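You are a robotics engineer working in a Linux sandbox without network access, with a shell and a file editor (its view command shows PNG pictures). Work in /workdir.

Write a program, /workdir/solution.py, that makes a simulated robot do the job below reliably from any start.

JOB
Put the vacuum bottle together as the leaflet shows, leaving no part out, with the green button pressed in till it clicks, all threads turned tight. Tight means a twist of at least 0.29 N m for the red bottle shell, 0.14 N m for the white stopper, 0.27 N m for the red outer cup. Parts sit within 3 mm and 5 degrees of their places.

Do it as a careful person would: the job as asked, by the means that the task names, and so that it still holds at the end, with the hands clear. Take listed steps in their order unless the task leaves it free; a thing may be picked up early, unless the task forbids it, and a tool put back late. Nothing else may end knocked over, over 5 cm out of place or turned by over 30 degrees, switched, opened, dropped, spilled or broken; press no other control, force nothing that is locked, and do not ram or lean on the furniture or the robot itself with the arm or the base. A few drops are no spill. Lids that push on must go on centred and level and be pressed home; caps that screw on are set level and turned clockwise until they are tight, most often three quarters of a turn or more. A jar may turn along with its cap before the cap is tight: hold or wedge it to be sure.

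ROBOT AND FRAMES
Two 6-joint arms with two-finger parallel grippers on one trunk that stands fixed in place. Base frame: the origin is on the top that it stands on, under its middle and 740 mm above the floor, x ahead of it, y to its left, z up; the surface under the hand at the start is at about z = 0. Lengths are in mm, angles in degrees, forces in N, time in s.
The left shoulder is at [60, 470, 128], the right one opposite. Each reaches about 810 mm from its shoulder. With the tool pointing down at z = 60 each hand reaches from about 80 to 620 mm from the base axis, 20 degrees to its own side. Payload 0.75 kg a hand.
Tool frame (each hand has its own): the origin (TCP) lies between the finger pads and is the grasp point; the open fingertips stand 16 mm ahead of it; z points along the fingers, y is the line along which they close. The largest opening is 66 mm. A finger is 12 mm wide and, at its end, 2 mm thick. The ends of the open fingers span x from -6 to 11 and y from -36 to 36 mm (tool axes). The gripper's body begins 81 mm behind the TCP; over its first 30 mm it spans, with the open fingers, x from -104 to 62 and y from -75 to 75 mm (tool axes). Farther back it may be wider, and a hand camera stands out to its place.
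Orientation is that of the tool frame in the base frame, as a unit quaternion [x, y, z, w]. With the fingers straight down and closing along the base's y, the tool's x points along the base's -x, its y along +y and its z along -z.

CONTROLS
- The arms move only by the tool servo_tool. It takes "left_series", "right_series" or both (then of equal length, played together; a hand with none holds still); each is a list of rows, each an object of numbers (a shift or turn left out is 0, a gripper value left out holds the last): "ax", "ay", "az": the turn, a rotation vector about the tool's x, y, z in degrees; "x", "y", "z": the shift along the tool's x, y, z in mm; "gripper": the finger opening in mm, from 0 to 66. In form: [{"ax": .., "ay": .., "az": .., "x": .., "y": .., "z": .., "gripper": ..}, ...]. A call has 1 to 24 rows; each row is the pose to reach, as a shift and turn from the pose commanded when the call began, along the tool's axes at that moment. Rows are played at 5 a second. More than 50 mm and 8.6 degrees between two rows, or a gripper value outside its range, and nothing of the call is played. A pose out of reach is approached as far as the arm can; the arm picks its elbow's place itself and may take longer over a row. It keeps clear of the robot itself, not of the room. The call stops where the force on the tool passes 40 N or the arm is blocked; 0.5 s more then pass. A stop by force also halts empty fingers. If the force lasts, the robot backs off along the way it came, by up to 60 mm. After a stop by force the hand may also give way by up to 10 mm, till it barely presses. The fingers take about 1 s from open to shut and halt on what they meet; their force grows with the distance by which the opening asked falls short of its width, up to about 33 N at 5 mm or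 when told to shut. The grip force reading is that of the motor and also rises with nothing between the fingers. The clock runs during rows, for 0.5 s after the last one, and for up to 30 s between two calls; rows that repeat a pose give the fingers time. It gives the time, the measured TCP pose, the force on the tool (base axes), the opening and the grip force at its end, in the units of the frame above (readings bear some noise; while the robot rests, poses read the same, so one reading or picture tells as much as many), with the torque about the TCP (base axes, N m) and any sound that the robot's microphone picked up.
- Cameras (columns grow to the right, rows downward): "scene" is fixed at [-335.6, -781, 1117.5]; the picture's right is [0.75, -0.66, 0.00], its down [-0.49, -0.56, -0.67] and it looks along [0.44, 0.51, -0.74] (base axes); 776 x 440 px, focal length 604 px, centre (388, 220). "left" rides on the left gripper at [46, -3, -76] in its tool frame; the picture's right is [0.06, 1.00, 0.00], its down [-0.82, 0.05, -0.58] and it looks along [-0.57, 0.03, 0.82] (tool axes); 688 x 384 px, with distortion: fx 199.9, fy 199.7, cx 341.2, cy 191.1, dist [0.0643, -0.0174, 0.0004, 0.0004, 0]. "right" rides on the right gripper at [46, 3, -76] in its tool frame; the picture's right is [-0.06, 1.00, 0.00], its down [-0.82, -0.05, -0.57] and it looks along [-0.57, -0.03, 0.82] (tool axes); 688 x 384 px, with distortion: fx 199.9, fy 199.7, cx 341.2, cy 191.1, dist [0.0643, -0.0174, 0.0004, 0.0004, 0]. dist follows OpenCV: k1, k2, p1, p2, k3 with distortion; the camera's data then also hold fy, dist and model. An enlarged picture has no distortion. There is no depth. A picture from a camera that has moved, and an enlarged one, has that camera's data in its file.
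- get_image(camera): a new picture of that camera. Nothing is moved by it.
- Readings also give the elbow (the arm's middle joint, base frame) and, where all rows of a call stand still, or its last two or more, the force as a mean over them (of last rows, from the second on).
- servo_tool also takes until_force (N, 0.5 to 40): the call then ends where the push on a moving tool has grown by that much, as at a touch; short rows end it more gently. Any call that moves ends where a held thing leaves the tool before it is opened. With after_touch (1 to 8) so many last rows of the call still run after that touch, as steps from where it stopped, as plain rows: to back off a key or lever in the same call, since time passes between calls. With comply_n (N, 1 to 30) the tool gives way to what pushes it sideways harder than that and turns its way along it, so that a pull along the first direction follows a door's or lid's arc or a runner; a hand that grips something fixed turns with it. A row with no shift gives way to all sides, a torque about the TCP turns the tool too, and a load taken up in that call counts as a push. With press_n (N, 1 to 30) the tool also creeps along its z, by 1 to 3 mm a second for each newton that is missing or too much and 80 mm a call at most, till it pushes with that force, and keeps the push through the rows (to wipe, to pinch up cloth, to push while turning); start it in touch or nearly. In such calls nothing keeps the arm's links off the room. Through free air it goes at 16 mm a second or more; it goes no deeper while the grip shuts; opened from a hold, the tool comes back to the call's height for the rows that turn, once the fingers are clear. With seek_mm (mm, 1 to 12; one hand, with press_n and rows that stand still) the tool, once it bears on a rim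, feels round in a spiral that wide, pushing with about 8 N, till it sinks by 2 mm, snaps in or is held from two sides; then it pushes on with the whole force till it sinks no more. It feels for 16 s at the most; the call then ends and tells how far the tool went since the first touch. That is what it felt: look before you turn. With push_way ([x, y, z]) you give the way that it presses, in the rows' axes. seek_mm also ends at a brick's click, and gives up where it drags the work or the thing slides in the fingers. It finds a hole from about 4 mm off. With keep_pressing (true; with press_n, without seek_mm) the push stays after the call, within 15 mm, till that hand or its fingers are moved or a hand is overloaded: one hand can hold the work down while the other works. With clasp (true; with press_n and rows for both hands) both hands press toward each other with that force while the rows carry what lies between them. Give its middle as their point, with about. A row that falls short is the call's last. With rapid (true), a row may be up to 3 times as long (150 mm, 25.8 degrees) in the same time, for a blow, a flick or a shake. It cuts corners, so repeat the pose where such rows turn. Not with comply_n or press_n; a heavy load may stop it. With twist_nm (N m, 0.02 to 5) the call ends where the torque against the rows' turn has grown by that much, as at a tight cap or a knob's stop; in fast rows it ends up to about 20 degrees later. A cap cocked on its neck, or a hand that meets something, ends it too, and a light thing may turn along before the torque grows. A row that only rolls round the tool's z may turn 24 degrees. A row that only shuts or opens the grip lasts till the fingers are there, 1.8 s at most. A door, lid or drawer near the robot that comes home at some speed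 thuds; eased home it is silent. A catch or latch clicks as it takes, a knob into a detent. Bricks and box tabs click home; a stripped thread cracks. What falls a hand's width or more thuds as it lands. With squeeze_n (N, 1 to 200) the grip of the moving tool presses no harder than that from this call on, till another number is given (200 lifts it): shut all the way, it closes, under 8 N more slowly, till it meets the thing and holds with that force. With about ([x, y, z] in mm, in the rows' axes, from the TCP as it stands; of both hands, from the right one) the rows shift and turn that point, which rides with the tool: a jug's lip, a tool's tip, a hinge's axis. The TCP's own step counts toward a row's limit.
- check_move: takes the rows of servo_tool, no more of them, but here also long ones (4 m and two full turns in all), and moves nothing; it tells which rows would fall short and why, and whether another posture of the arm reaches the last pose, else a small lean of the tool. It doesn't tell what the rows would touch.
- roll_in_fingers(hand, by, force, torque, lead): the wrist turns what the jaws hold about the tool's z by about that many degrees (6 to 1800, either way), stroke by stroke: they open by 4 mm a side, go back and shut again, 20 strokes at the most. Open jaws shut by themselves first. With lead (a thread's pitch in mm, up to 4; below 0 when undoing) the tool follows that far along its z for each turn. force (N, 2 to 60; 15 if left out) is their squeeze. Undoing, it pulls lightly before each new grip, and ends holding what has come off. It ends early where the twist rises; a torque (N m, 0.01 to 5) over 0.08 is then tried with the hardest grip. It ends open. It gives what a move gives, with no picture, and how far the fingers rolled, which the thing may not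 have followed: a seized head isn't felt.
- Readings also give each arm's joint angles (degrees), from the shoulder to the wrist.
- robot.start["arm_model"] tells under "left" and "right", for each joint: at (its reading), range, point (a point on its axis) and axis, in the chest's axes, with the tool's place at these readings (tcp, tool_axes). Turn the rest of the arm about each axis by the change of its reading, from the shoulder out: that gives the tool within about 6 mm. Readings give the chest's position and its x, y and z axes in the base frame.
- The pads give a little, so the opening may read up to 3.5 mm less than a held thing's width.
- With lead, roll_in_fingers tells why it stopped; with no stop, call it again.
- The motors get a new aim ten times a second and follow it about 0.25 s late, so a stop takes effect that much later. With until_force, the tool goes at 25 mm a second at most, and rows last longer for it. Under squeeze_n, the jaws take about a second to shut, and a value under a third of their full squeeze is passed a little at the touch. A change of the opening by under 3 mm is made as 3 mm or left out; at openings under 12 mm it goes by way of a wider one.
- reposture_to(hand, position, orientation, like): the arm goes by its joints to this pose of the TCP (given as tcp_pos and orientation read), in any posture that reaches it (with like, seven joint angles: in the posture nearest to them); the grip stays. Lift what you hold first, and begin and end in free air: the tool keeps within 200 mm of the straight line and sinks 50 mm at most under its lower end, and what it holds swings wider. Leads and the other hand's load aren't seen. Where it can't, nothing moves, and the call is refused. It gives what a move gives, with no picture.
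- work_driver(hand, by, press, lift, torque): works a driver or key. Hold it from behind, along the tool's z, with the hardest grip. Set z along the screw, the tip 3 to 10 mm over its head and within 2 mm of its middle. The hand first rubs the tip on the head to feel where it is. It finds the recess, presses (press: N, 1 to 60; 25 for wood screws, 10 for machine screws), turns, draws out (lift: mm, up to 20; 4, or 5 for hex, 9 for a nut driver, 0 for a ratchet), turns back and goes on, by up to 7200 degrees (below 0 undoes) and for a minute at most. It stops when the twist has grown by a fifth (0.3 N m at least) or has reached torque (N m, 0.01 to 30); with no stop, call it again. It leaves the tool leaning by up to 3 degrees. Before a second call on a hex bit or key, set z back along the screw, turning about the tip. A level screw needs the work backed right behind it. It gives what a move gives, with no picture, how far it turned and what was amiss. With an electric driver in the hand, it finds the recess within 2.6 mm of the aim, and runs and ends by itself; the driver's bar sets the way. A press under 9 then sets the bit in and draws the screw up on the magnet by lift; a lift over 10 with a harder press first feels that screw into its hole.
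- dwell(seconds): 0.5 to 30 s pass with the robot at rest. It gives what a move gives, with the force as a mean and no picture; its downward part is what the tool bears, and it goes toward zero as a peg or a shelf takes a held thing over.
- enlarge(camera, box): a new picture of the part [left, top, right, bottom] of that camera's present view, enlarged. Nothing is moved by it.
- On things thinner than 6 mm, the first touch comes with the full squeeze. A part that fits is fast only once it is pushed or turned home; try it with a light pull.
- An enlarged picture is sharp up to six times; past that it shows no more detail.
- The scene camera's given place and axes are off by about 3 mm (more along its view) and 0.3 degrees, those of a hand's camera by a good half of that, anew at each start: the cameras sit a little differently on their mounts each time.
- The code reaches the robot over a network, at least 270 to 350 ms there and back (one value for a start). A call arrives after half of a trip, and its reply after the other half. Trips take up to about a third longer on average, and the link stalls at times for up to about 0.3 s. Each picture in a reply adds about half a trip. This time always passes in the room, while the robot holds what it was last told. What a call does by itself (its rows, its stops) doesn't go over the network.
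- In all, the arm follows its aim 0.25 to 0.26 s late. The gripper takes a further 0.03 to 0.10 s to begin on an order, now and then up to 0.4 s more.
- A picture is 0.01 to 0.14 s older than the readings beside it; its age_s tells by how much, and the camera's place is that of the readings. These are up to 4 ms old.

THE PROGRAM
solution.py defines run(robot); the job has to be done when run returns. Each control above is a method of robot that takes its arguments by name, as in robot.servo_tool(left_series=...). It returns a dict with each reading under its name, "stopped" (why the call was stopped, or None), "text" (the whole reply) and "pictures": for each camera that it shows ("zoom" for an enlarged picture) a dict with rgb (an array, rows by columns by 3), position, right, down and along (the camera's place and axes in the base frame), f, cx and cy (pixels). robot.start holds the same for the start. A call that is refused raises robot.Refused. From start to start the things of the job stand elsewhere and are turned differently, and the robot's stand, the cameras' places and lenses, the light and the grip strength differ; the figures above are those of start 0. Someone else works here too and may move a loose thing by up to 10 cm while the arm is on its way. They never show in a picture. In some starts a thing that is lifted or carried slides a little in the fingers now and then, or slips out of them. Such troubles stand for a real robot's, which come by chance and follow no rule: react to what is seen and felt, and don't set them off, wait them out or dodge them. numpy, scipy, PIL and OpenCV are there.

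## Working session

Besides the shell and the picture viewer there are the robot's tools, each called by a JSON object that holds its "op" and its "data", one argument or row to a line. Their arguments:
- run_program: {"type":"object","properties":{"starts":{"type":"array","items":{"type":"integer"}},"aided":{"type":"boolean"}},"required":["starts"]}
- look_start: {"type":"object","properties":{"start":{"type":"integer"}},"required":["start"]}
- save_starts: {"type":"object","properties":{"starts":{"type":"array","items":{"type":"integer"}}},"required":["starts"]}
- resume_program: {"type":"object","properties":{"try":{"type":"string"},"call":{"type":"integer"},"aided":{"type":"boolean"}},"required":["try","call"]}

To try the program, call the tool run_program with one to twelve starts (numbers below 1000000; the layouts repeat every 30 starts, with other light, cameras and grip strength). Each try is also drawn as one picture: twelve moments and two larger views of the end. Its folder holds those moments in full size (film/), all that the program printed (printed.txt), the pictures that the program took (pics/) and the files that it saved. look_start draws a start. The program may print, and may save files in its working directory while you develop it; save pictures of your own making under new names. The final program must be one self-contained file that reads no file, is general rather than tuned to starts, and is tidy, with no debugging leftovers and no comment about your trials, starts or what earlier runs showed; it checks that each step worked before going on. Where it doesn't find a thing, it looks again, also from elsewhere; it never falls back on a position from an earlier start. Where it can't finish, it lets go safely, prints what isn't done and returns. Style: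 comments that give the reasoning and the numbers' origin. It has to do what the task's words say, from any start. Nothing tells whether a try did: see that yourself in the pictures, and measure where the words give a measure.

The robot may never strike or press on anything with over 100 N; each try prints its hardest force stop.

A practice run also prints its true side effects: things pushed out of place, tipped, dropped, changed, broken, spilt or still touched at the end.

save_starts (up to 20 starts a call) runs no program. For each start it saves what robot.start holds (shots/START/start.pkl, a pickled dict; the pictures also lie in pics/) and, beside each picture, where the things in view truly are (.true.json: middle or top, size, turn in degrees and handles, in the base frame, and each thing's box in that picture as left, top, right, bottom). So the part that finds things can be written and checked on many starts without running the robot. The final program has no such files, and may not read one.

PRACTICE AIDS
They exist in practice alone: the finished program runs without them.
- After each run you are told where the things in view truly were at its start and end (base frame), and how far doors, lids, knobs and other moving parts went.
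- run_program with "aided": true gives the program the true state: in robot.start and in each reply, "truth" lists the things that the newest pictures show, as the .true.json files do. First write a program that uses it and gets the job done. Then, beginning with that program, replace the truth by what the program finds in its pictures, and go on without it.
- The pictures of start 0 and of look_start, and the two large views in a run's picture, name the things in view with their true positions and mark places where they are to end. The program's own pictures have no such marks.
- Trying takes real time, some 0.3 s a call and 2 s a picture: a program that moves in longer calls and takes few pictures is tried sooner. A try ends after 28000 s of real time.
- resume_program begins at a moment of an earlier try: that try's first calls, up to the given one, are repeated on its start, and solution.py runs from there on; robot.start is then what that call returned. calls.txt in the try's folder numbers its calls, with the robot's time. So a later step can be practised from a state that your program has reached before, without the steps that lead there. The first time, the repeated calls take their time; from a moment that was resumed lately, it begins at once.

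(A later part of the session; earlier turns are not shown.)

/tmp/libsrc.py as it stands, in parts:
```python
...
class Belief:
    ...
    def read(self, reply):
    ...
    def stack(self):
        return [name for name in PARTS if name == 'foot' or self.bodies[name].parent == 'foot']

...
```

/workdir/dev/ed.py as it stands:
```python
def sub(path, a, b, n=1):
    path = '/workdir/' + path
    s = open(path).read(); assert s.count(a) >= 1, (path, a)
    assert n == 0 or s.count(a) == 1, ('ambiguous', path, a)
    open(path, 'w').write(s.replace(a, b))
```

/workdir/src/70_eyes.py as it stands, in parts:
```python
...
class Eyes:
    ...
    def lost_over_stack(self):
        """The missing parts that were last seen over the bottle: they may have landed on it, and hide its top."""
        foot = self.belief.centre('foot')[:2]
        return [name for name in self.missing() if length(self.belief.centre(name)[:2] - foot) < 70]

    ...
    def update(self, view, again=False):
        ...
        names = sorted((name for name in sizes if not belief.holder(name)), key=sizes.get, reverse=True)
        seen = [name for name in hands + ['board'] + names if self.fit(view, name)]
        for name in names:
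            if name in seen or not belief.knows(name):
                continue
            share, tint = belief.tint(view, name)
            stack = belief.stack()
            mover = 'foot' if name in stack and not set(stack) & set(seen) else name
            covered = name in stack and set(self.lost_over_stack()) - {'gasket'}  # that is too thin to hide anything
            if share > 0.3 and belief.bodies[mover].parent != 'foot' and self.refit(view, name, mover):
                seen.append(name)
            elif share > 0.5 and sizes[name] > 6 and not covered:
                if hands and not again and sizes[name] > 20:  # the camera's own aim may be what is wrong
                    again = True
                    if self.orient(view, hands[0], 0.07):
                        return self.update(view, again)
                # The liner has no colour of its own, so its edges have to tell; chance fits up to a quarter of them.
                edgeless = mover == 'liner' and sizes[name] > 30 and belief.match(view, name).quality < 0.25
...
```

```bash
cd /workdir && sed -n 255,340p src/80_job.py && echo ...... && sed -n 495,765p src/80_job.py
```

```text
class Job(Hands):
    TRIES = 15  # for each part; setting it down for a new grasp counts as one

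    def __init__(self, robot):
        super().__init__(robot)
        self.done = ['foot']
        self.handled = {}  # what has been in the fingers, and so may have landed on the stack: since which call
        self.efforts = dict.fromkeys(PARTS, 0)  # how often each part was made fast
        self.offers = 0  # how often the held part was brought to its seat with its present grasp

    def due(self):
        return next((name for name in PARTS if name not in self.done), None)

    def seat(self, name):
        """Where a part belongs; the ring's eye points to the right, as in the leaflet's top view."""
        base = {'liner': 'cushion', 'gasket': 'liner'}.get(name, 'foot')
        if not self.belief.knows(base):
            raise Setback('the bottle is no longer where it was')
        return shift(carry(self.belief.locate(base), EZ * (PARTS[name].seat - PARTS[base].seat))) @ turn(-EZ * 92 * DEG)

    def misfit(self, name):
        """How far a part is off its seat: sideways, upward and by tilt."""
        pose, seat = self.belief.locate(name), self.seat(name)
        offset = carry(pose, PARTS[name].centre) - carry(seat, PARTS[name].centre)
        return length(offset[:2]), offset[2], angle_between(pose[:3, 2], EZ)

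    def entry(self, name):
        """How far above its seat a part is well clear of the stack."""
        return max(PARTS[n].seat + PARTS[n].height for n in self.done) - PARTS[name].seat + 20

    def on_seat(self, name):
        """Whether a part lies where the fingers are meant to leave it, or lower."""
        if self.belief.bodies[name].parent != 'foot':
            return False
        fit, (sideways, height, tilt) = FITS[name], self.misfit(name)
        log('ON SEAT?', name, sideways, height, tilt / DEG)
        return sideways < 5 and height < fit.release + fit.higher and tilt < fit.cocked

    # ----- finding

    def begin(self):
        if not self.eyes.find_board():
            for side in SIDES:
                self.arms.travel(side, [np.r_[0, FOLDED[0][:2], 0, FOLDED[0][2], 0] * DEG])
            if not self.eyes.find_board():
                raise Setback('the board was not found')
        self.parking = {side: self.planner.aside(side) for side in SIDES}
        log('PARKING', [q / DEG for q in self.parking.values()])

    def find_all(self, name):
        """Brings the belief up to date before a part is fetched; what the scene camera misses, the hands look for."""
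        belief, eyes = self.belief, self.eyes

        def scan_stack(camera):
            if belief.knows('foot') and name in self.handled and name in eyes.lost_over_stack():
                eyes.seek_on_stack(camera, name, self.entry(name) - 20)
                if belief.knows(name):
                    self.view_from_aside(name)

        if belief.holder(name):  # the bottle was moved, and mostly it still shows from where the hand is
            eyes.scan(belief.holder(name))
            eyes.survey()
            if not eyes.missing():
                return
        self.park(*SIDES)
        eyes.survey()
        scan_stack('scene')
        for side, yaw, shoulder, elbow, pitch, spin in self.LOOKOUTS:
            if not eyes.missing():
                break
            log('LOOKOUT', side, yaw, eyes.missing())
            joints = np.array([yaw, shoulder, elbow, 0, pitch, spin]) * DEG
            if self.planner.gap(side, joints, FULL_OPENING, self.planner.obstacles(side, [name], False)) < 10:
                continue  # leaning back, the elbow may come too near the wall
            with contextlib.suppress(Setback):  # another lookout may do
                self.park(other(side))
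                self.go(side, joints, FULL_OPENING)
                eyes.scan(side)
                scan_stack(side)
        if name in eyes.missing() and name in self.handled and belief.knows('foot'):
            self.view_from_aside(name)
        if not (belief.knows(name) and belief.knows('foot')):
            raise Setback('it was not found')

    def look_closely(self, name):
......
            self.belief.loosen(name, spread(1.5, 2))
            self.belief.loosen('foot', spread((1.5, 1.5, 0), 0))
        raise Setback('it catches on the rim')

    def inspect(self, name, side, height=0):
        """Looks whether a part is on the stack at some height over its seat, first with the hand that left it."""
        belief, seen = self.belief, []
        for camera in (side, 'scene'):
            if belief.knows(name):
                seen += self.eyes.look(camera, self.eyes.skin(name, *self.done), 6 if camera == 'scene' else 2)
            self.park(side)
        if name not in seen:
            belief.forget(name)
        if not belief.knows(name) or (np.array(self.misfit(name)) > (2.5, height + 2.5, 4 * DEG)).any():
            self.view_from_aside(name)
        if not belief.knows(name):
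            raise Setback('it is not seen on the bottle')

    def view_from_aside(self, name):
        """Heights show badly from above, so in doubt a hand looks at the stack from 200 mm, some 30 degrees up."""
        belief = self.belief
        side = self.go_and_see(carry(self.seat(name), EZ * (PARTS[name].height + 20)), (-45, 75), (-30, 60))
        if side and belief.knows(name):
            belief.loosen(name, spread(1.5, 2))
            if name not in self.eyes.look(side, self.eyes.skin(name, *self.done), 3):
                belief.forget(name)
        if side and not belief.knows(name) and belief.knows('foot'):
            self.eyes.seek_on_stack(side, name, self.entry(name) - 20)

    # ----- making it fast

    def press(self, name):
        """Pushes a part down with the fingertips."""
        belief, arms, height = self.belief, self.arms, self.misfit(name)[1]
        (opening, offset, most), part = PRESSES[name], PARTS[name]

        def base(lean):
            return pressing_pose((offset * np.sign(lean), 0, part.height), lean * DEG)

        best = (np.inf,)
        for lean, side in itertools.product(leans(range(0, 76, 15)), SIDES):
            cost = (lean / 20) ** 2
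            if cost < best[0]:
                more, grasp = self.planner.best_station(side, name, base(lean), opening, self.seat(name), height + 30)
                if cost + more < best[0]:
                    best = (cost + more, side, grasp, lean)
        log('PRESS', name, best[0], best[1:2], best[3:])
        if len(best) == 1:
            raise Setback('no hand can press it')
        side, grasp, lean = best[1:]

        def above(gap):  # its highest spot
            if not belief.knows(name):
                raise Setback('it is no longer where it was')
            gap += part.radius * np.sin(self.misfit(name)[2])
            return shift(belief.centre(name) - carry(self.seat(name), part.centre) + EZ * gap) @ self.seat(name) @ grasp

        self.come_to(side, above(30), opening)
        self.eyes.look(side)
        arms.line(side, above(6), 6)
        # What is apt to cock tips under leaning fingertips, and is best levelled by a finger on its high side.
        if name in ('cushion', 'gasket', 'ring'):
            grasp = grasp @ inverse(base(lean)) @ base(0)
            arms.line(side, above(6), 6)
            self.eyes.look(side, self.eyes.skin(name), 3)
            closing, slope = above(6)[:2, 1], belief.locate(name)[:2, 2]
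            if length(slope) > 4 * DEG:
                turns = np.arctan2(*slope[::-1]) - np.arctan2(*closing[::-1]) + np.pi * np.arange(-2, 3)
                grasp = turn(EZ * min(turns, key=lambda angle: abs(belief.true_joints(side)[5] - angle))) @ grasp
                arms.line(side, above(6), 6)
        self.eyes.look(side, self.eyes.skin(name), 3)
        arms.settle(side, above(4), slack=2.5)
        start = above(0)
        height = (start - self.seat(name) @ grasp)[2, 3]
        arms.line(side, start, 3, learn=False)
        sunk = self.bear_down(side, start, most, height)
        arms.follow(side, [belief.true_joints(side)], learn=False)
        arms.grip(side, opening + 12)  # fingers that slid off a ring would lift it, and all that it sticks to
        arms.line(side, shift(EZ * 15) @ start, 6)
        belief.put(name, self.upright(name, max(0, height - sunk)), spread((1, 1, 3), 3), 'foot')
        self.withdraw(side)
        self.inspect(name, side)

    def screw(self, name):
        """Turns a part that sits on its thread clockwise, stroke by stroke, until it is tight."""
        belief, arms, grip = self.belief, self.arms, GRIPS[name]
        side = min(SIDES, key=lambda side: length(belief.centre('foot') - SHOULDER[side]))
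        belief.assume(name, 'foot', self.upright(name, self.misfit(name)[1]), spread((0.7, 0.7, 50), (0.7, 0.7, 50)))
        # Near its full stretch the arm can stand over the bottle, but has to come in leaning.
        stations = self.planner.stations(name, grip, belief.locate(name), 0)
        lean = min(leans((0, 15, 30)), key=lambda lean: stations(side, lean, False)[0] + (lean / 20) ** 2)
        _, grasp = stations(side, lean, False)
        log('SCREW', name, side, lean)
        if grasp is None:
            raise Setback('no hand can get at it')
        self.reach(name, side, grasp)
        grasp = grasp @ inverse(grip.pose(lean * DEG)) @ grip.pose(0)
        arms.line(side, belief.locate(name) @ grasp, 5)
        twists = [0]
        for _ in range(5):  # the threads take two turns, which is a little over two strokes
            self.wind_back(name, side)
            self.seize(name, side)
            tight = self.stroke(name, side, twists)
            self.loosen_grip(side)
            if tight:
                break
        print(f'{name}: twisted with {max(twists):.2f} N m')
        self.withdraw(side)
        self.inspect(name, side)
        if not tight:
            raise Setback('it did not get tight')

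    def upright(self, name, height):
        """A part's pose on the foot's axis at a height over its seat, turned about that axis as it is."""
        pose = self.belief.relative(name, 'foot')
        return shift(EZ * (PARTS[name].seat + height)) @ swing(pose[:3, 2], EZ) @ shift(-pose[:3, 3]) @ pose

    def wind_back(self, name, side):
        """Turns the open fingers round a part to the start of the wrist's range, and centres them by a look."""
        belief, base = self.belief, GRIPS[name].pose(0)

        def hand(spin):
            pose = shift(belief.locate(name)[:3, 3]) @ base
            return turn(EZ * (joints_for(side, pose)[5] - spin), belief.locate(name)[:3, 3]) @ pose

        spins = np.linspace(belief.true_joints(side)[5], -160 * DEG, 41)[1:]
        if self.arms.follow(side, [joints_for(side, hand(spin)) for spin in spins]):
            raise Setback('the hand was stopped')
        belief.loosen('foot', spread((1.5, 1.5, 0), 0))
        self.eyes.look(side, self.eyes.skin(name), 2)
        if not belief.knows(name):
            raise Setback('it is no longer where it was')
        self.arms.settle(side, hand(spins[-1]), PAD, slack=1.5)

    def stroke(self, name, side, twists):
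        """One clockwise stroke, with the twists read on the way added to a list. Returns whether it got tight.

        The wrist's own friction adds up to 0.05 N m to the reading and a free thread reads up to 0.10.
        Half as much again as is asked will do; so will a few steps safely over it, where the grip slips first.
        """
        belief, (asked, push) = self.belief, THREADS[name]
        start, axis, turned = belief.locate(side), belief.locate(name)[:3, 3], 0
        tight = False
        while turned < 320 and not tight:
            step = min(6 if twists[-1] > 0.15 else 20, 320 - turned)
            lowered = shift(EZ * (belief.locate(side)[2, 3] - start[2, 3] - 0.2))
            path = [joints_for(side, lowered @ turn(-EZ * (turned + step * share) * DEG, axis) @ start)
                    for share in (0.25, 0.5, 0.75, 1)]
            if self.arms.follow(side, path, push, learn=False):
                raise Setback('the hand was stopped')
            turned += step
            twists.append(self.arms.twist(side))
            log('TURN', turned, 'M', twists[-1], 'dz', belief.locate(side)[2, 3] - start[2, 3], 'w', belief.opening[side], self.arms.sounds[-1].replace('None', ''))
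            tight = twists[-1] > 1.5 * asked + 0.05 or sum(twist > asked + 0.08 for twist in twists) > 5
        height = 0 if tight else max(0, self.misfit(name)[1] - 3 * turned / 360)
        belief.put(name, self.upright(name, height), spread((0.4, 0.4, 2.5), 0.4), 'foot')
        return tight

    def clicked(self):
        return any('snap' in sound for sound in self.arms.sounds[self.handled['button']:])

    def make_fast(self, name):
        """Screws or presses a part home, and checks by eye that it is."""
        def home(limit):  # once it is down and level, the stack leaves it no room sideways
            _, height, tilt = self.misfit(name)
            return height < limit and tilt < 5 * DEG

        self.efforts[name] += 1
        if name in THREADS:
            self.screw(name)
        elif not home(2.5) or name == 'button' and not self.clicked():
            self.press(name)
        if name == 'button' and not self.clicked():
            raise Setback('it did not click')
        log('SEATED?', name, np.array(self.misfit(name)) / [1, 1, DEG])
        # Heights are seen to within 2 mm only, which is allowed for once a part has twice refused to go lower.
        if not home(3 if self.efforts[name] < 3 else 5) or self.misfit(name)[1] < -6:
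            self.belief.forget(name)
            raise Setback('it is not home')
        play = {'cushion': 0.6, 'liner': 0.8, 'gasket': 1, 'bumper': 0.8, 'ring': 1.2, 'strainer': 1, 'inner cup': 1.2}
        self.belief.assume(name, 'foot', self.upright(name, 0),
                           spread((play.get(name, 0.3),) * 2 + (0.5,), (0.5, 0.5, 50)))

    # ----- the whole

    def advance(self, name):
        """Takes a part from wherever it is to its place."""
        belief = self.belief
        if not belief.knows('foot'):
            self.find_all(name)
        for held in filter(belief.holder, PARTS):
            if held != name:
                self.stop_over(held)
        if not belief.holder(name) and not self.on_seat(name):
            self.find_all(name)
            if not self.on_seat(name):
                self.fetch(name)
        if belief.holder(name):
            self.put_on(name)
        if self.on_seat(name):
            self.make_fast(name)
            self.done.append(name)

    def recover(self):
        """Gets the hands out of whatever went wrong; a part that is still held is lifted clear of the stack."""
        belief, arms = self.belief, self.arms
        for side in SIDES:
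            name = belief.held(side)
            try:
                if side in arms.adrift:
                    arms.anchor(side)
                if name:
                    self.check_hold(name, side)
                    sideways, height, _ = self.misfit(name)
                    if sideways < 20 and height < self.entry(name):
                        arms.line(side, shift(EZ * (self.entry(name) - height)) @ belief.locate(side), 8)
                    continue
            except Setback:
                if belief.held(side):
                    continue
            try:
                if side in self.gripped:
                    self.loosen_grip(side)
                if abs(belief.true_joints(side) - self.parking[side]).max() > 8 * DEG:
                    self.withdraw(side)
                    self.park(side)
            except Setback:
                pass  # the next try plans a new way from here

    def assemble(self):
        tries = dict.fromkeys(PARTS, 0)
        while name := self.due():
            tries[name] += 1
            if tries[name] > self.TRIES:
                break
            log('STEP', name, tries[name], checkpoint(self, name.split()[0] + str(tries[name])))
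            try:
                self.advance(name)
            except (Setback, ValueError) as setback:  # the latter from a fit that has nothing to go by
                log('SETBACK', name, setback)
                print(f'{name}: {setback}')
                self.recover()
            if 'gasket' in self.done and not self.belief.bodies['gasket'].known:  # it only leaves with the liner
                self.belief.forget('liner')
            # A part that was knocked off again has to be put back, and so has all that came after it.
            self.done = list(itertools.takewhile(self.belief.stack().__contains__, self.done))

    def leave(self):
        """Sets down what may still be held, if need be right under the hand, and takes the hands away."""
        belief = self.belief
        for name in filter(belief.holder, PARTS):
            try:
                self.stop_over(name)
            except Setback:
                side = belief.holder(name)
                if side:
                    self.sink(name, side, belief.locate(name), -400, 3)
                    self.let_go(name, side, None)
        self.park(*SIDES)


def run(robot):
    job = Job(robot)
    try:
        job.begin()
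        job.assemble()
        job.leave()
    except Setback as setback:
        print(setback)
    left = list(PARTS)[len(job.done):]
    print('Not done: ' + ', '.join(left) if left else 'The bottle is put together.')
```

```bash
cd /workdir && sed -n 1,111p src/70_eyes.py && echo ..... && sed -n 187,249p src/70_eyes.py && grep -n "def stack\|def forget" -A14 src/50_belief.py; cat /tmp/rp.py
```

```text
# ---------------------------------------------------------------------------------------------
# Looking.

class Eyes:
    NUDGED = spread((8, 8, 1), (2, 2, 12))
    SLID = spread(4, (5, 7, 5))  # about the finger pads

    def __init__(self, arms, belief):
        self.arms, self.belief = arms, belief
        self.lenses = {camera: View(camera + ' camera', picture)
                       for camera, picture in arms.robot.start['pictures'].items()}
        self.leads = {}  # by how much each part's way of resting has beaten another
        for lens in self.lenses.values():
            lens.gain = white_balance(belief, lens)

    def picture(self, camera, points=None, magnify=6):
        """A picture without distortion that frames some points of the room, or the whole view."""
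        lens = self.lenses[camera]
        middle, half = lens.size / 2, lens.size / 2
        if points is not None:
            pixels = np.clip(self.pixels(camera, points), 0, lens.size)
            half = half * np.clip(((np.ptp(pixels, axis=0) * 1.1 + 14) / lens.size).max(), 1 / magnify, 1)
            middle = np.clip((pixels.min(0) + pixels.max(0)) / 2, half, lens.size - half)
        frame = np.round(np.r_[middle - half, middle + half]).astype(int).tolist()
        picture = self.arms.call('enlarge', camera=camera, box=frame)['pictures']['zoom']
        if camera in SIDES:
            self.belief.read_camera(camera, picture)
        return View(lens.camera, picture, lens.gain)

    def pixels(self, camera, points):
        lens = self.lenses[camera]
        return lens.project(carry(inverse(self.belief.locate(lens.camera)), points))

    def close_up(self, camera, spot, reach):
        return self.picture(camera, spot + reach * np.r_[np.eye(3), -np.eye(3)])

    def skin(self, *names):
        return skin_of([(PARTS[name], self.belief.locate(name)) for name in names])

    def missing(self):
        return [name for name in PARTS if not self.belief.bodies[name].known]

    def lost_over_stack(self):
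        """The missing parts that were last seen over the bottle: they may have landed on it, and hide its top."""
        foot = self.belief.centre('foot')[:2]
        return [name for name in self.missing() if length(self.belief.centre(name)[:2] - foot) < 70]

    def find_board(self):
        """The board is the landmark by which all cameras are set right."""
        belief, view = self.belief, self.picture('scene')
        belief.put('board', shift(board_place(view, belief.locate(view.camera))), spread((8, 8, 0.3), (0.05, 0.05, 1)))
        if not self.fit(view, 'board'):
            belief.forget('board')
        return belief.knows('board')

    @staticmethod
    def good(name, match, strictness):
        """The liner's and the shell's edges show less well than the others'."""
        return (match.quality > (0.42 if name in TALL else 0.5) + 0.1 * strictness
                and match.share > 0.12 + 0.2 * strictness and match.surprise < 6)

    def fit(self, view, name, strictness=0):
        """Takes in the fit of a body if it is good."""
        match = self.belief.match(view, name)
        if good := self.good(name, match, strictness):
            self.belief.accept(view, name, match)
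        return good

    def refit(self, view, name, mover):
        """Tries a fit again on the chance that the mover was nudged."""
        belief, before = self.belief, self.belief.covariance.copy()
        belief.loosen(mover, self.NUDGED)
        if self.fit(view, name, 1):
            return True
        belief.covariance = before
        return False

    def fit_held(self, view, name):
        """A part that slides in the fingers mostly swings about their closing line. That is tried
        where it fits poorly, and believed if it fits clearly better. The cushion, squeezed oval, only seems to."""
        belief, body = self.belief, self.belief.bodies[name]
        pose, before, match = body.pose, belief.covariance, belief.match(view, name)
        quality = match.quality * (match.surprise < 6)
        options = [(quality + 0.17, pose, before)]
        for angle in range(-60, 61, 10) if quality < 0.45 and match.share > 0.3 and name != 'cushion' else ():
            body.pose, belief.covariance = turn(EY * angle * DEG, PAD) @ pose, before.copy()
            lever = transfer(np.eye(3), carry(body.pose, body.pivot) - PAD)
            belief.loosen(name, lever @ self.SLID @ lever.T)
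            match = belief.match(view, name)
            if self.good(name, match, 0.5):
                options.append((match.quality - abs(angle) / 1000, body.pose, belief.covariance))
        _, body.pose, belief.covariance = max(options, key=lambda option: option[0])
        log('SLID', name, np.array([o[0] for o in options])) if body.pose is not pose else 0
        return self.fit(view, name)

    def orient(self, view, side, margin):
        """Sets a hand's camera right by the whole scene at once, since single edges are easily mistaken while
        its aim is in doubt. A fit has to be better by a margin than what is believed. Returns whether one was."""
        belief, before, options = self.belief, self.belief.covariance, []
        for share in (0, 0.3, 0.5, 0.75, 1):
            belief.covariance = before.copy()
            belief.distrust(side, share)
            options.append((belief.match_scene(view), belief.covariance))
        match, covariance = max(options, key=lambda option: option[0].quality)
        better = match.quality >= max(0.5, options[0][0].quality + margin)
        log('ORIENT', side, better, np.array([option[0].quality for option in options]))
        belief.covariance = covariance if better else before
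        if better:  # it counts for little, as the things in it are fitted one by one afterward
            belief.fuse('board', view.camera, match.pose, match.information / 10, match.gradient / 10)
        return better

.....
                distance, angle = apart(name, belief.locate(name), rival.pose)
                lead = rival.merit - max(present.merit, 0)  # where two views disagree, the clearer one holds
                if not seen or (distance > 8 or angle > 20 * DEG) and lead > self.leads.get(name, 0):
                    self.adopt(view, rival, lead * seen)
                    return True
            if not seen and present.match.share > 0.8 and present.match.quality < 0.45:
                log('GONE after close-up', name, present.match.quality)
                belief.forget(name)
        return seen

    def scan(self, camera, points=None):
        """Brings the belief up to date in a view, and closes in on each patch that might be a missing part."""
        view = self.picture(camera, points)
        self.update(view)
        for name in self.search(view, PARTS):
            if self.belief.knows(name):
                self.examine(camera, name)
        for name in self.missing() if self.steady(view) else ():
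            for spot in itertools.islice(Search(self.belief, view).patches(name, PARTS[name].height / 2, 0.15), 2):
                if name in self.missing():
                    close = self.close_up(camera, spot, 1.3 * PARTS[name].reach + 25)
                    self.update(close)
                    self.search(close, [name])

    def survey(self):
        """Scans the table with the scene camera, in three overlapping tiles."""
        for middle in (0, -300, 300):
            corners = np.array(list(itertools.product((-260, 220), (middle - 190, middle + 190), [30])))
            self.scan('scene', carry(self.belief.locate('board'), corners))

    def seek_on_stack(self, camera, name, highest):
        """Looks whether a part that left the fingers came to rest on the stack, up to some height over its seat."""
        belief, part = self.belief, PARTS[name]
        middle = carry(belief.locate('foot'), EZ * (part.seat + (highest + part.height) / 2))
        view = self.close_up(camera, middle, part.reach + highest / 2 + 15)
        self.update(view)
        if not belief.knows('foot'):
            return
        # Guided by the stack it sits true; askew, or cocked on the top, it has to fit clearly better to be believed.
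        tight, loose = spread((0.7, 0.7, 5), (1.5, 1.5, 10)), spread((4, 4, 5), (9, 9, 10))
        guesses = [(shift(EZ * height), doubt, bonus) for height in np.arange(0, highest + 5, 10)
                   for doubt, bonus in ((tight, 0.08), (loose, 0))]
        guesses += [(shift(EZ * (highest - 3)) @ turn(axis * 28 * DEG, part.centre), loose, -0.03)
                    for axis in round_about(6)]
        bare = Edges(view, [(PARTS[n], belief.relative(n, view.camera)) for n in belief.stack()], []).pixels
        best = (0,)
        for (pose, doubt, bonus), heading in itertools.product(guesses, ALL_ROUND[::2] if name == 'ring' else [0]):
            pose = shift(EZ * part.seat) @ pose @ turn(EZ * heading)
            belief.put(name, pose, doubt, 'foot')
            match = belief.match(view, name)
            if match.quality > 0.5 and match.share > 0.25 and match.surprise < 6:
                tint = belief.tint(view, name, match.pose)[1]
                height = (belief.relative(view.camera, 'foot') @ match.pose)[2, 3] - part.seat
                score = match.quality + 0.4 * tint + bonus
                # The shell's neck is much like the strainer: only edges that the bare stack lacks speak for a part.
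                own = match.weights * (length(match.edges.pixels[:, None] - bare) > 3.5).all(1)
                if tint > 0.25 and height > -4 and match.support @ own > 0.5 * own.sum() and score > best[0]:
                    best = (score, pose, doubt)
        log('ON STACK?', name, best[0])
        if best[0]:
            belief.put(name, *best[1:], 'foot')
        if not (best[0] and self.fit(view, name)):
            belief.forget(name)
99:    def stack(self):
100-        return [name for name in PARTS if name == 'foot' or self.bodies[name].parent == 'foot']
101-
102-    def locate(self, name):
103-        if name is None:
104-            return np.eye(4)
105-        if name in SIDES:
106-            return tool_pose(name, self.true_joints(name))
107-        return self.locate(self.bodies[name].parent) @ self.bodies[name].pose
108-
109-    def relative(self, name, frame):
110-        return inverse(self.locate(frame)) @ self.locate(name)
111-
112-    def centre(self, name):
113-        return carry(self.locate(name), self.bodies[name].pivot)
--
145:    def forget(self, name):
146-        """Its last place is kept as a hint."""
147-        body = self.bodies[name]
148-        body.pose, body.parent, body.known = self.locate(name), None, False
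149-
150-    def loosen(self, name, doubt):
151-        cells = self.bodies[name].cells
152-        self.covariance[cells, cells] += doubt
153-
154-    def attach(self, name, parent):
155-        """From now on the body moves with another parent."""
156-        body = self.bodies[name]
157-        change = np.eye(len(self.covariance))
158-        change[body.cells] = self.relative_sensitivity(name, parent)
159-        self.covariance = change @ self.covariance @ change.T
exec(open('/workdir/dev/lib.py').read())
d=rundir('56_3023');os.chdir('/tmp')
def pic(n):
    j=json.load(open(f'{d}/pics/{n}_zoom.json'));j['rgb']=np.array(Image.open(f'{d}/pics/{n}_zoom.png').convert('RGB'));return j
class R:
    start=pickle.load(open('/workdir/shots/3023/start.pkl','rb'))
    class Refused(Exception): pass
    queue=[]
    def enlarge(self,**k): print('   asked box',k['box'],'f',round(R.start['pictures']['scene']['f']*776/(k['box'][2]-k['box'][0])));return dict(pictures=dict(zoom=pic(R.queue.pop(0))),text='')
j=Job(R());b=j.belief;e=j.eyes
b.put('board',shift((363,-40,0)),spread((2,2,.3),(.05,.05,.5)))
b.put('foot',shift((305,-42,8)),spread((2,2,.4),(.4,.4,5)))
for n in list(PARTS)[1:]: b.put(n,shift(EZ*PARTS[n].seat)@turn(-EZ*130*DEG),spread(.5,(.5,.5,5)),'foot')
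j.done=list(PARTS)

Dev.f=open('/dev/null','w')
R.queue=[952];e.look('scene',e.skin(*PARTS),6)
p=pic(956);k=p['f']/R.start['pictures']['scene']['f'];print('box of call 892 begins at',round(388-p['cx']/k),round(220-p['cy']/k))
st=state_of(b)
for n in ('stopper','ring'):
    restore(b,st);b.forget(n);j.done=list(PARTS)[:list(PARTS).index(n)];print(n)
    R.queue=[956];e.seek_on_stack('scene',n,j.entry(n)-20);print('   missing',e.missing())
# the hand's look of call 885, first to set the arm right, then with the eye believed where it was put
restore(b,st);b.joints['right']=joints_for('right',camera_pose(pic(948))@inverse(b.mounts['right'][0]))
for n in (869,948):
    b.joints['right']=joints_for('right',camera_pose(pic(n))@inverse(b.mounts['right'][0]));R.queue=[n];print(e.look('right'))
for eye in (-92,-105):
    s2=state_of(b);b.put('ring',inverse(b.locate('foot'))@shift(b.locate('ring')[:3,3])@turn(EZ*eye*DEG),spread(.5,(.5,.5,1)),'foot')
    t=b.tint(View('right camera',pic(948),e.lenses['right'].gain),'ring')
    R.queue=[948];print(eye,np.round(t,2),e.look('right'),'missing',e.missing());restore(b,s2)
```

```bash
cd /workdir && cat dev/late_fresh.py && grep -n "def knows" -A5 src/50_belief.py && grep -n "self.done\|job.done" src/*.py dev/*.py | grep -v "^dev/final" | cut -c1-170; cat dev/build.py; ls runs | tail -14
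```

```text
# resumes a try that has no checkpoint: a new belief, with the first DONE parts on the foot
DONE, STOP_AT = 7, 'stopper'
RESUME = 1
def resumed(robot):
    for c in ('scene', 'left', 'right'):
        r = robot.get_image(camera=c); robot.start.setdefault('pictures', {}); robot.start['pictures'][c] = r['pictures'][c]
    robot.start['pictures'].pop('zoom', None)
    robot.start.update({k: v for k, v in robot.dwell(seconds=0.5).items() if k != 'pictures'})
    job = Job(robot); job.done = list(PARTS)[:DONE]
    for n in job.done[1:]: job.belief.put(n, shift(EZ * PARTS[n].seat) @ turn(-EZ * 92 * DEG), spread(0.5, (0.5, 0.5, 5)), 'foot')
    job.begin()
    return job
def experiment(job):
    old = Job.advance
    def advance(self, name):
        if name == STOP_AT: raise KeyboardInterrupt
        return old(self, name)
    Job.advance = advance; Job.TRIES = TRIES
    if FOOT:
        job.belief.put('foot', shift((*FOOT, 8)), spread((3, 3, 0.4), (0.4, 0.4, 5)))
    if ON_STACK:
        job.handled[job.due()] = 0; job.belief.bodies[job.due()].pose = shift((*FOOT, 200))
    try: job.assemble()
    except KeyboardInterrupt: pass
    print(job.done)
FOOT, ON_STACK = (308, -42), False
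TRIES = 6
90:    def knows(self, name):
91-        return name not in self.bodies or self.bodies[name].known and self.knows(self.bodies[name].parent)
92-
93-    def holder(self, name):
94-        return self.bodies[name].parent if self.bodies[name].parent in SIDES else None
95-
src/80_job.py:261:        self.done = ['foot']
src/80_job.py:267:        return next((name for name in PARTS if name not in self.done), None)
src/80_job.py:284:        return max(PARTS[n].seat + PARTS[n].height for n in self.done) - PARTS[name].seat + 20
src/80_job.py:465:        if not (self.check_hold(name, side) or name in self.eyes.look('scene', self.eyes.skin(name, *self.done))):
src/80_job.py:490:            self.eyes.look('scene', self.eyes.skin(name, *self.done))
src/80_job.py:504:                seen += self.eyes.look(camera, self.eyes.skin(name, *self.done), 6 if camera == 'scene' else 2)
src/80_job.py:519:            if name not in self.eyes.look(side, self.eyes.skin(name, *self.done), 3):
src/80_job.py:696:            self.done.append(name)
src/80_job.py:737:            if 'gasket' in self.done and not self.belief.bodies['gasket'].known:  # it only leaves with the liner
src/80_job.py:740:            self.done = list(itertools.takewhile(self.belief.stack().__contains__, self.done))
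src/80_job.py:764:    left = list(PARTS)[len(job.done):]
dev/carry.py:13:    job.done=job.belief.stack();return job
dev/dry2.py:10:        if n=='cushion': b.put(n,shift([200,-50,8]),spread(.5,.3));job.done=['foot']
dev/hooks.py:91:    job.assemble(); job.leave(); print('left', list(PARTS)[len(job.done):])
dev/late_fresh.py:9:    job = Job(robot); job.done = list(PARTS)[:DONE]
dev/late_fresh.py:10:    for n in job.done[1:]: job.belief.put(n, shift(EZ * PARTS[n].seat) @ turn(-EZ * 92 * DEG), spread(0.5, (0.5, 0.5, 5)), 'foot')
dev/late_fresh.py:25:    print(job.done)
dev/late_x1.py:12:    print(job.done)
dev/plan0.py:39:        out.append(txt);b.put(n,shift(EZ*PARTS[n].seat)@turn(-EZ*np.pi/2),spread(.5,.1),'foot');job.done.append(n)
"""build.py [final | extra files...]: joins src/*.py (and the dev hooks) into solution.py"""
import sys, glob
parts = [open(f).read().strip('\n') for f in sorted(glob.glob('/workdir/src/*.py'))]
if sys.argv[1:] != ['final']:
    parts += [open(f).read() for f in sys.argv[1:] if 'late' not in f] + [open('/workdir/dev/hooks.py').read()] + [open(f).read() for f in sys.argv[1:] if 'late' in f]
if sys.argv[1:] == ['final']:
    parts = ['\n'.join(l for l in p.split('\n') if not l.lstrip().startswith('log(')) for p in parts]
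text = '\n\n\n'.join(parts) + '\n'
compile(text, 'solution.py', 'exec')
open('/workdir/solution.py', 'w').write(text)
print(text.count('\n'), 'lines')
055_start2060
055_start2073
056_start3012
056_start3013
056_start3014
056_start3015
056_start3016
056_start3017
056_start3018
056_start3019
056_start3020
056_start3021
056_start3022
056_start3023
```

```bash
cd /workdir && d=$(ls -d runs/056*3023*) && cat $d/printed.txt | tail -25 && sed -n 872,895p $d/calls.txt | cut -c1-160
```

```text
shell: twisted with 0.49 N m
ring: the hand was stopped
stopper: twisted with 0.27 N m
outer cup: twisted with 0.49 N m
stopper: no hand can get at it
stopper: no hand can get at it
stopper: no hand can get at it
stopper: no hand can get at it
stopper: no hand can get at it
stopper: no hand can get at it
stopper: no hand can get at it
stopper: no hand can get at it
stopper: no hand can get at it
stopper: no hand can get at it
stopper: no hand can get at it
stopper: no hand can get at it
stopper: no hand can get at it
stopper: no hand can get at it
Not done: stopper, button, inner cup, outer cup
872 1502.0 s servo_tool
873 1503.2 s servo_tool
874 1504.5 s servo_tool
875 1506.5 s servo_tool
876 1508.3 s servo_tool
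877 1510.1 s servo_tool
878 1511.9 s servo_tool
879 1513.7 s servo_tool
880 1515.5 s servo_tool
881 1517.4 s servo_tool
882 1518.6 s servo_tool
883 1520.6 s servo_tool
884 1522.4 s servo_tool
885 1522.7 s enlarge
886 1528.1 s servo_tool
887 1531.9 s servo_tool
888 1532.2 s enlarge
889 1532.9 s enlarge
890 1533.7 s enlarge
891 1534.5 s enlarge
892 1535.4 s enlarge
893 1545.6 s servo_tool
894 1548.8 s servo_tool
895 1549.8 s reposture_to
```

```bash
cd /workdir && python3 - <<'E'
exec(open('/workdir/dev/ed.py').read())
sub('src/70_eyes.py',
"""            covered = name in stack and set(self.lost_over_stack()) - {'gasket'}  # that is too thin to hide anything
""",
"""            # Nothing leaves from under a later part, and a lost one may hide the top; the gasket is too slight to count.
            later = stack[stack.index(name) + 1:] if name in stack and mover != 'foot' else []
            covered = name in stack and set(later + self.lost_over_stack()) - {'gasket'}
""")
E
awk 'length>120{print FILENAME": "FNR": "length}' src/70_eyes.py; python3 dev/build.py && timeout 500 python3 /tmp/rp.py
```

```text
src/70_eyes.py: 132: 121
2670 lines
   asked box [324, 147, 511, 253] f 2508
box of call 892 begins at 355 146
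stopper
   asked box [357, 138, 486, 211] f 3636
   missing ['stopper']
ring
   asked box [356, 146, 485, 220] f 3636
   missing []
   asked box [0, 0, 688, 384] f 682
['right', 'board', 'shell', 'outer cup']
   asked box [0, 0, 688, 384] f 682
['right', 'shell', 'ring', 'bumper']
   asked box [0, 0, 688, 384] f 682
-92 [ 0.51 -0.25] ['right', 'shell'] missing []
   asked box [0, 0, 688, 384] f 682
-105 [ 0.5  -0.31] ['right', 'shell', 'outer cup', 'bumper'] missing []
```

```bash
cd /workdir && python3 - <<'E'
exec(open('/workdir/dev/ed.py').read())
sub('src/70_eyes.py',
"# Nothing leaves from under a later part, and a lost one may hide the top; the gasket is too slight to count.",
"# Nothing leaves from under a later part, and a lost one may hide the top; the thin gasket doesn't count.")
E
python3 dev/build.py final && python3 dev/lint.py; cp solution.py dev/final_c.py; diff dev/final_b.py solution.py
```

```text
2539 lines
unused local edges 200 {'eye'}
unused def run
undefined set()
long []
2379         print(f'{name}: twisted with {max(twists):.2f} N m')
2509                 print(f'{name}: {setback}')
2537         print(setback)
2539     print('Not done: ' + ', '.join(left) if left else 'The bottle is put together.')
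1679c1679,1681
<             covered = name in stack and set(self.lost_over_stack()) - {'gasket'}  # that is too thin to hide anything
---
>             # Nothing leaves from under a later part, and a lost one may hide the top; the thin gasket doesn't count.
>             later = stack[stack.index(name) + 1:] if name in stack and mover != 'foot' else []
>             covered = name in stack and set(later + self.lost_over_stack()) - {'gasket'}
```

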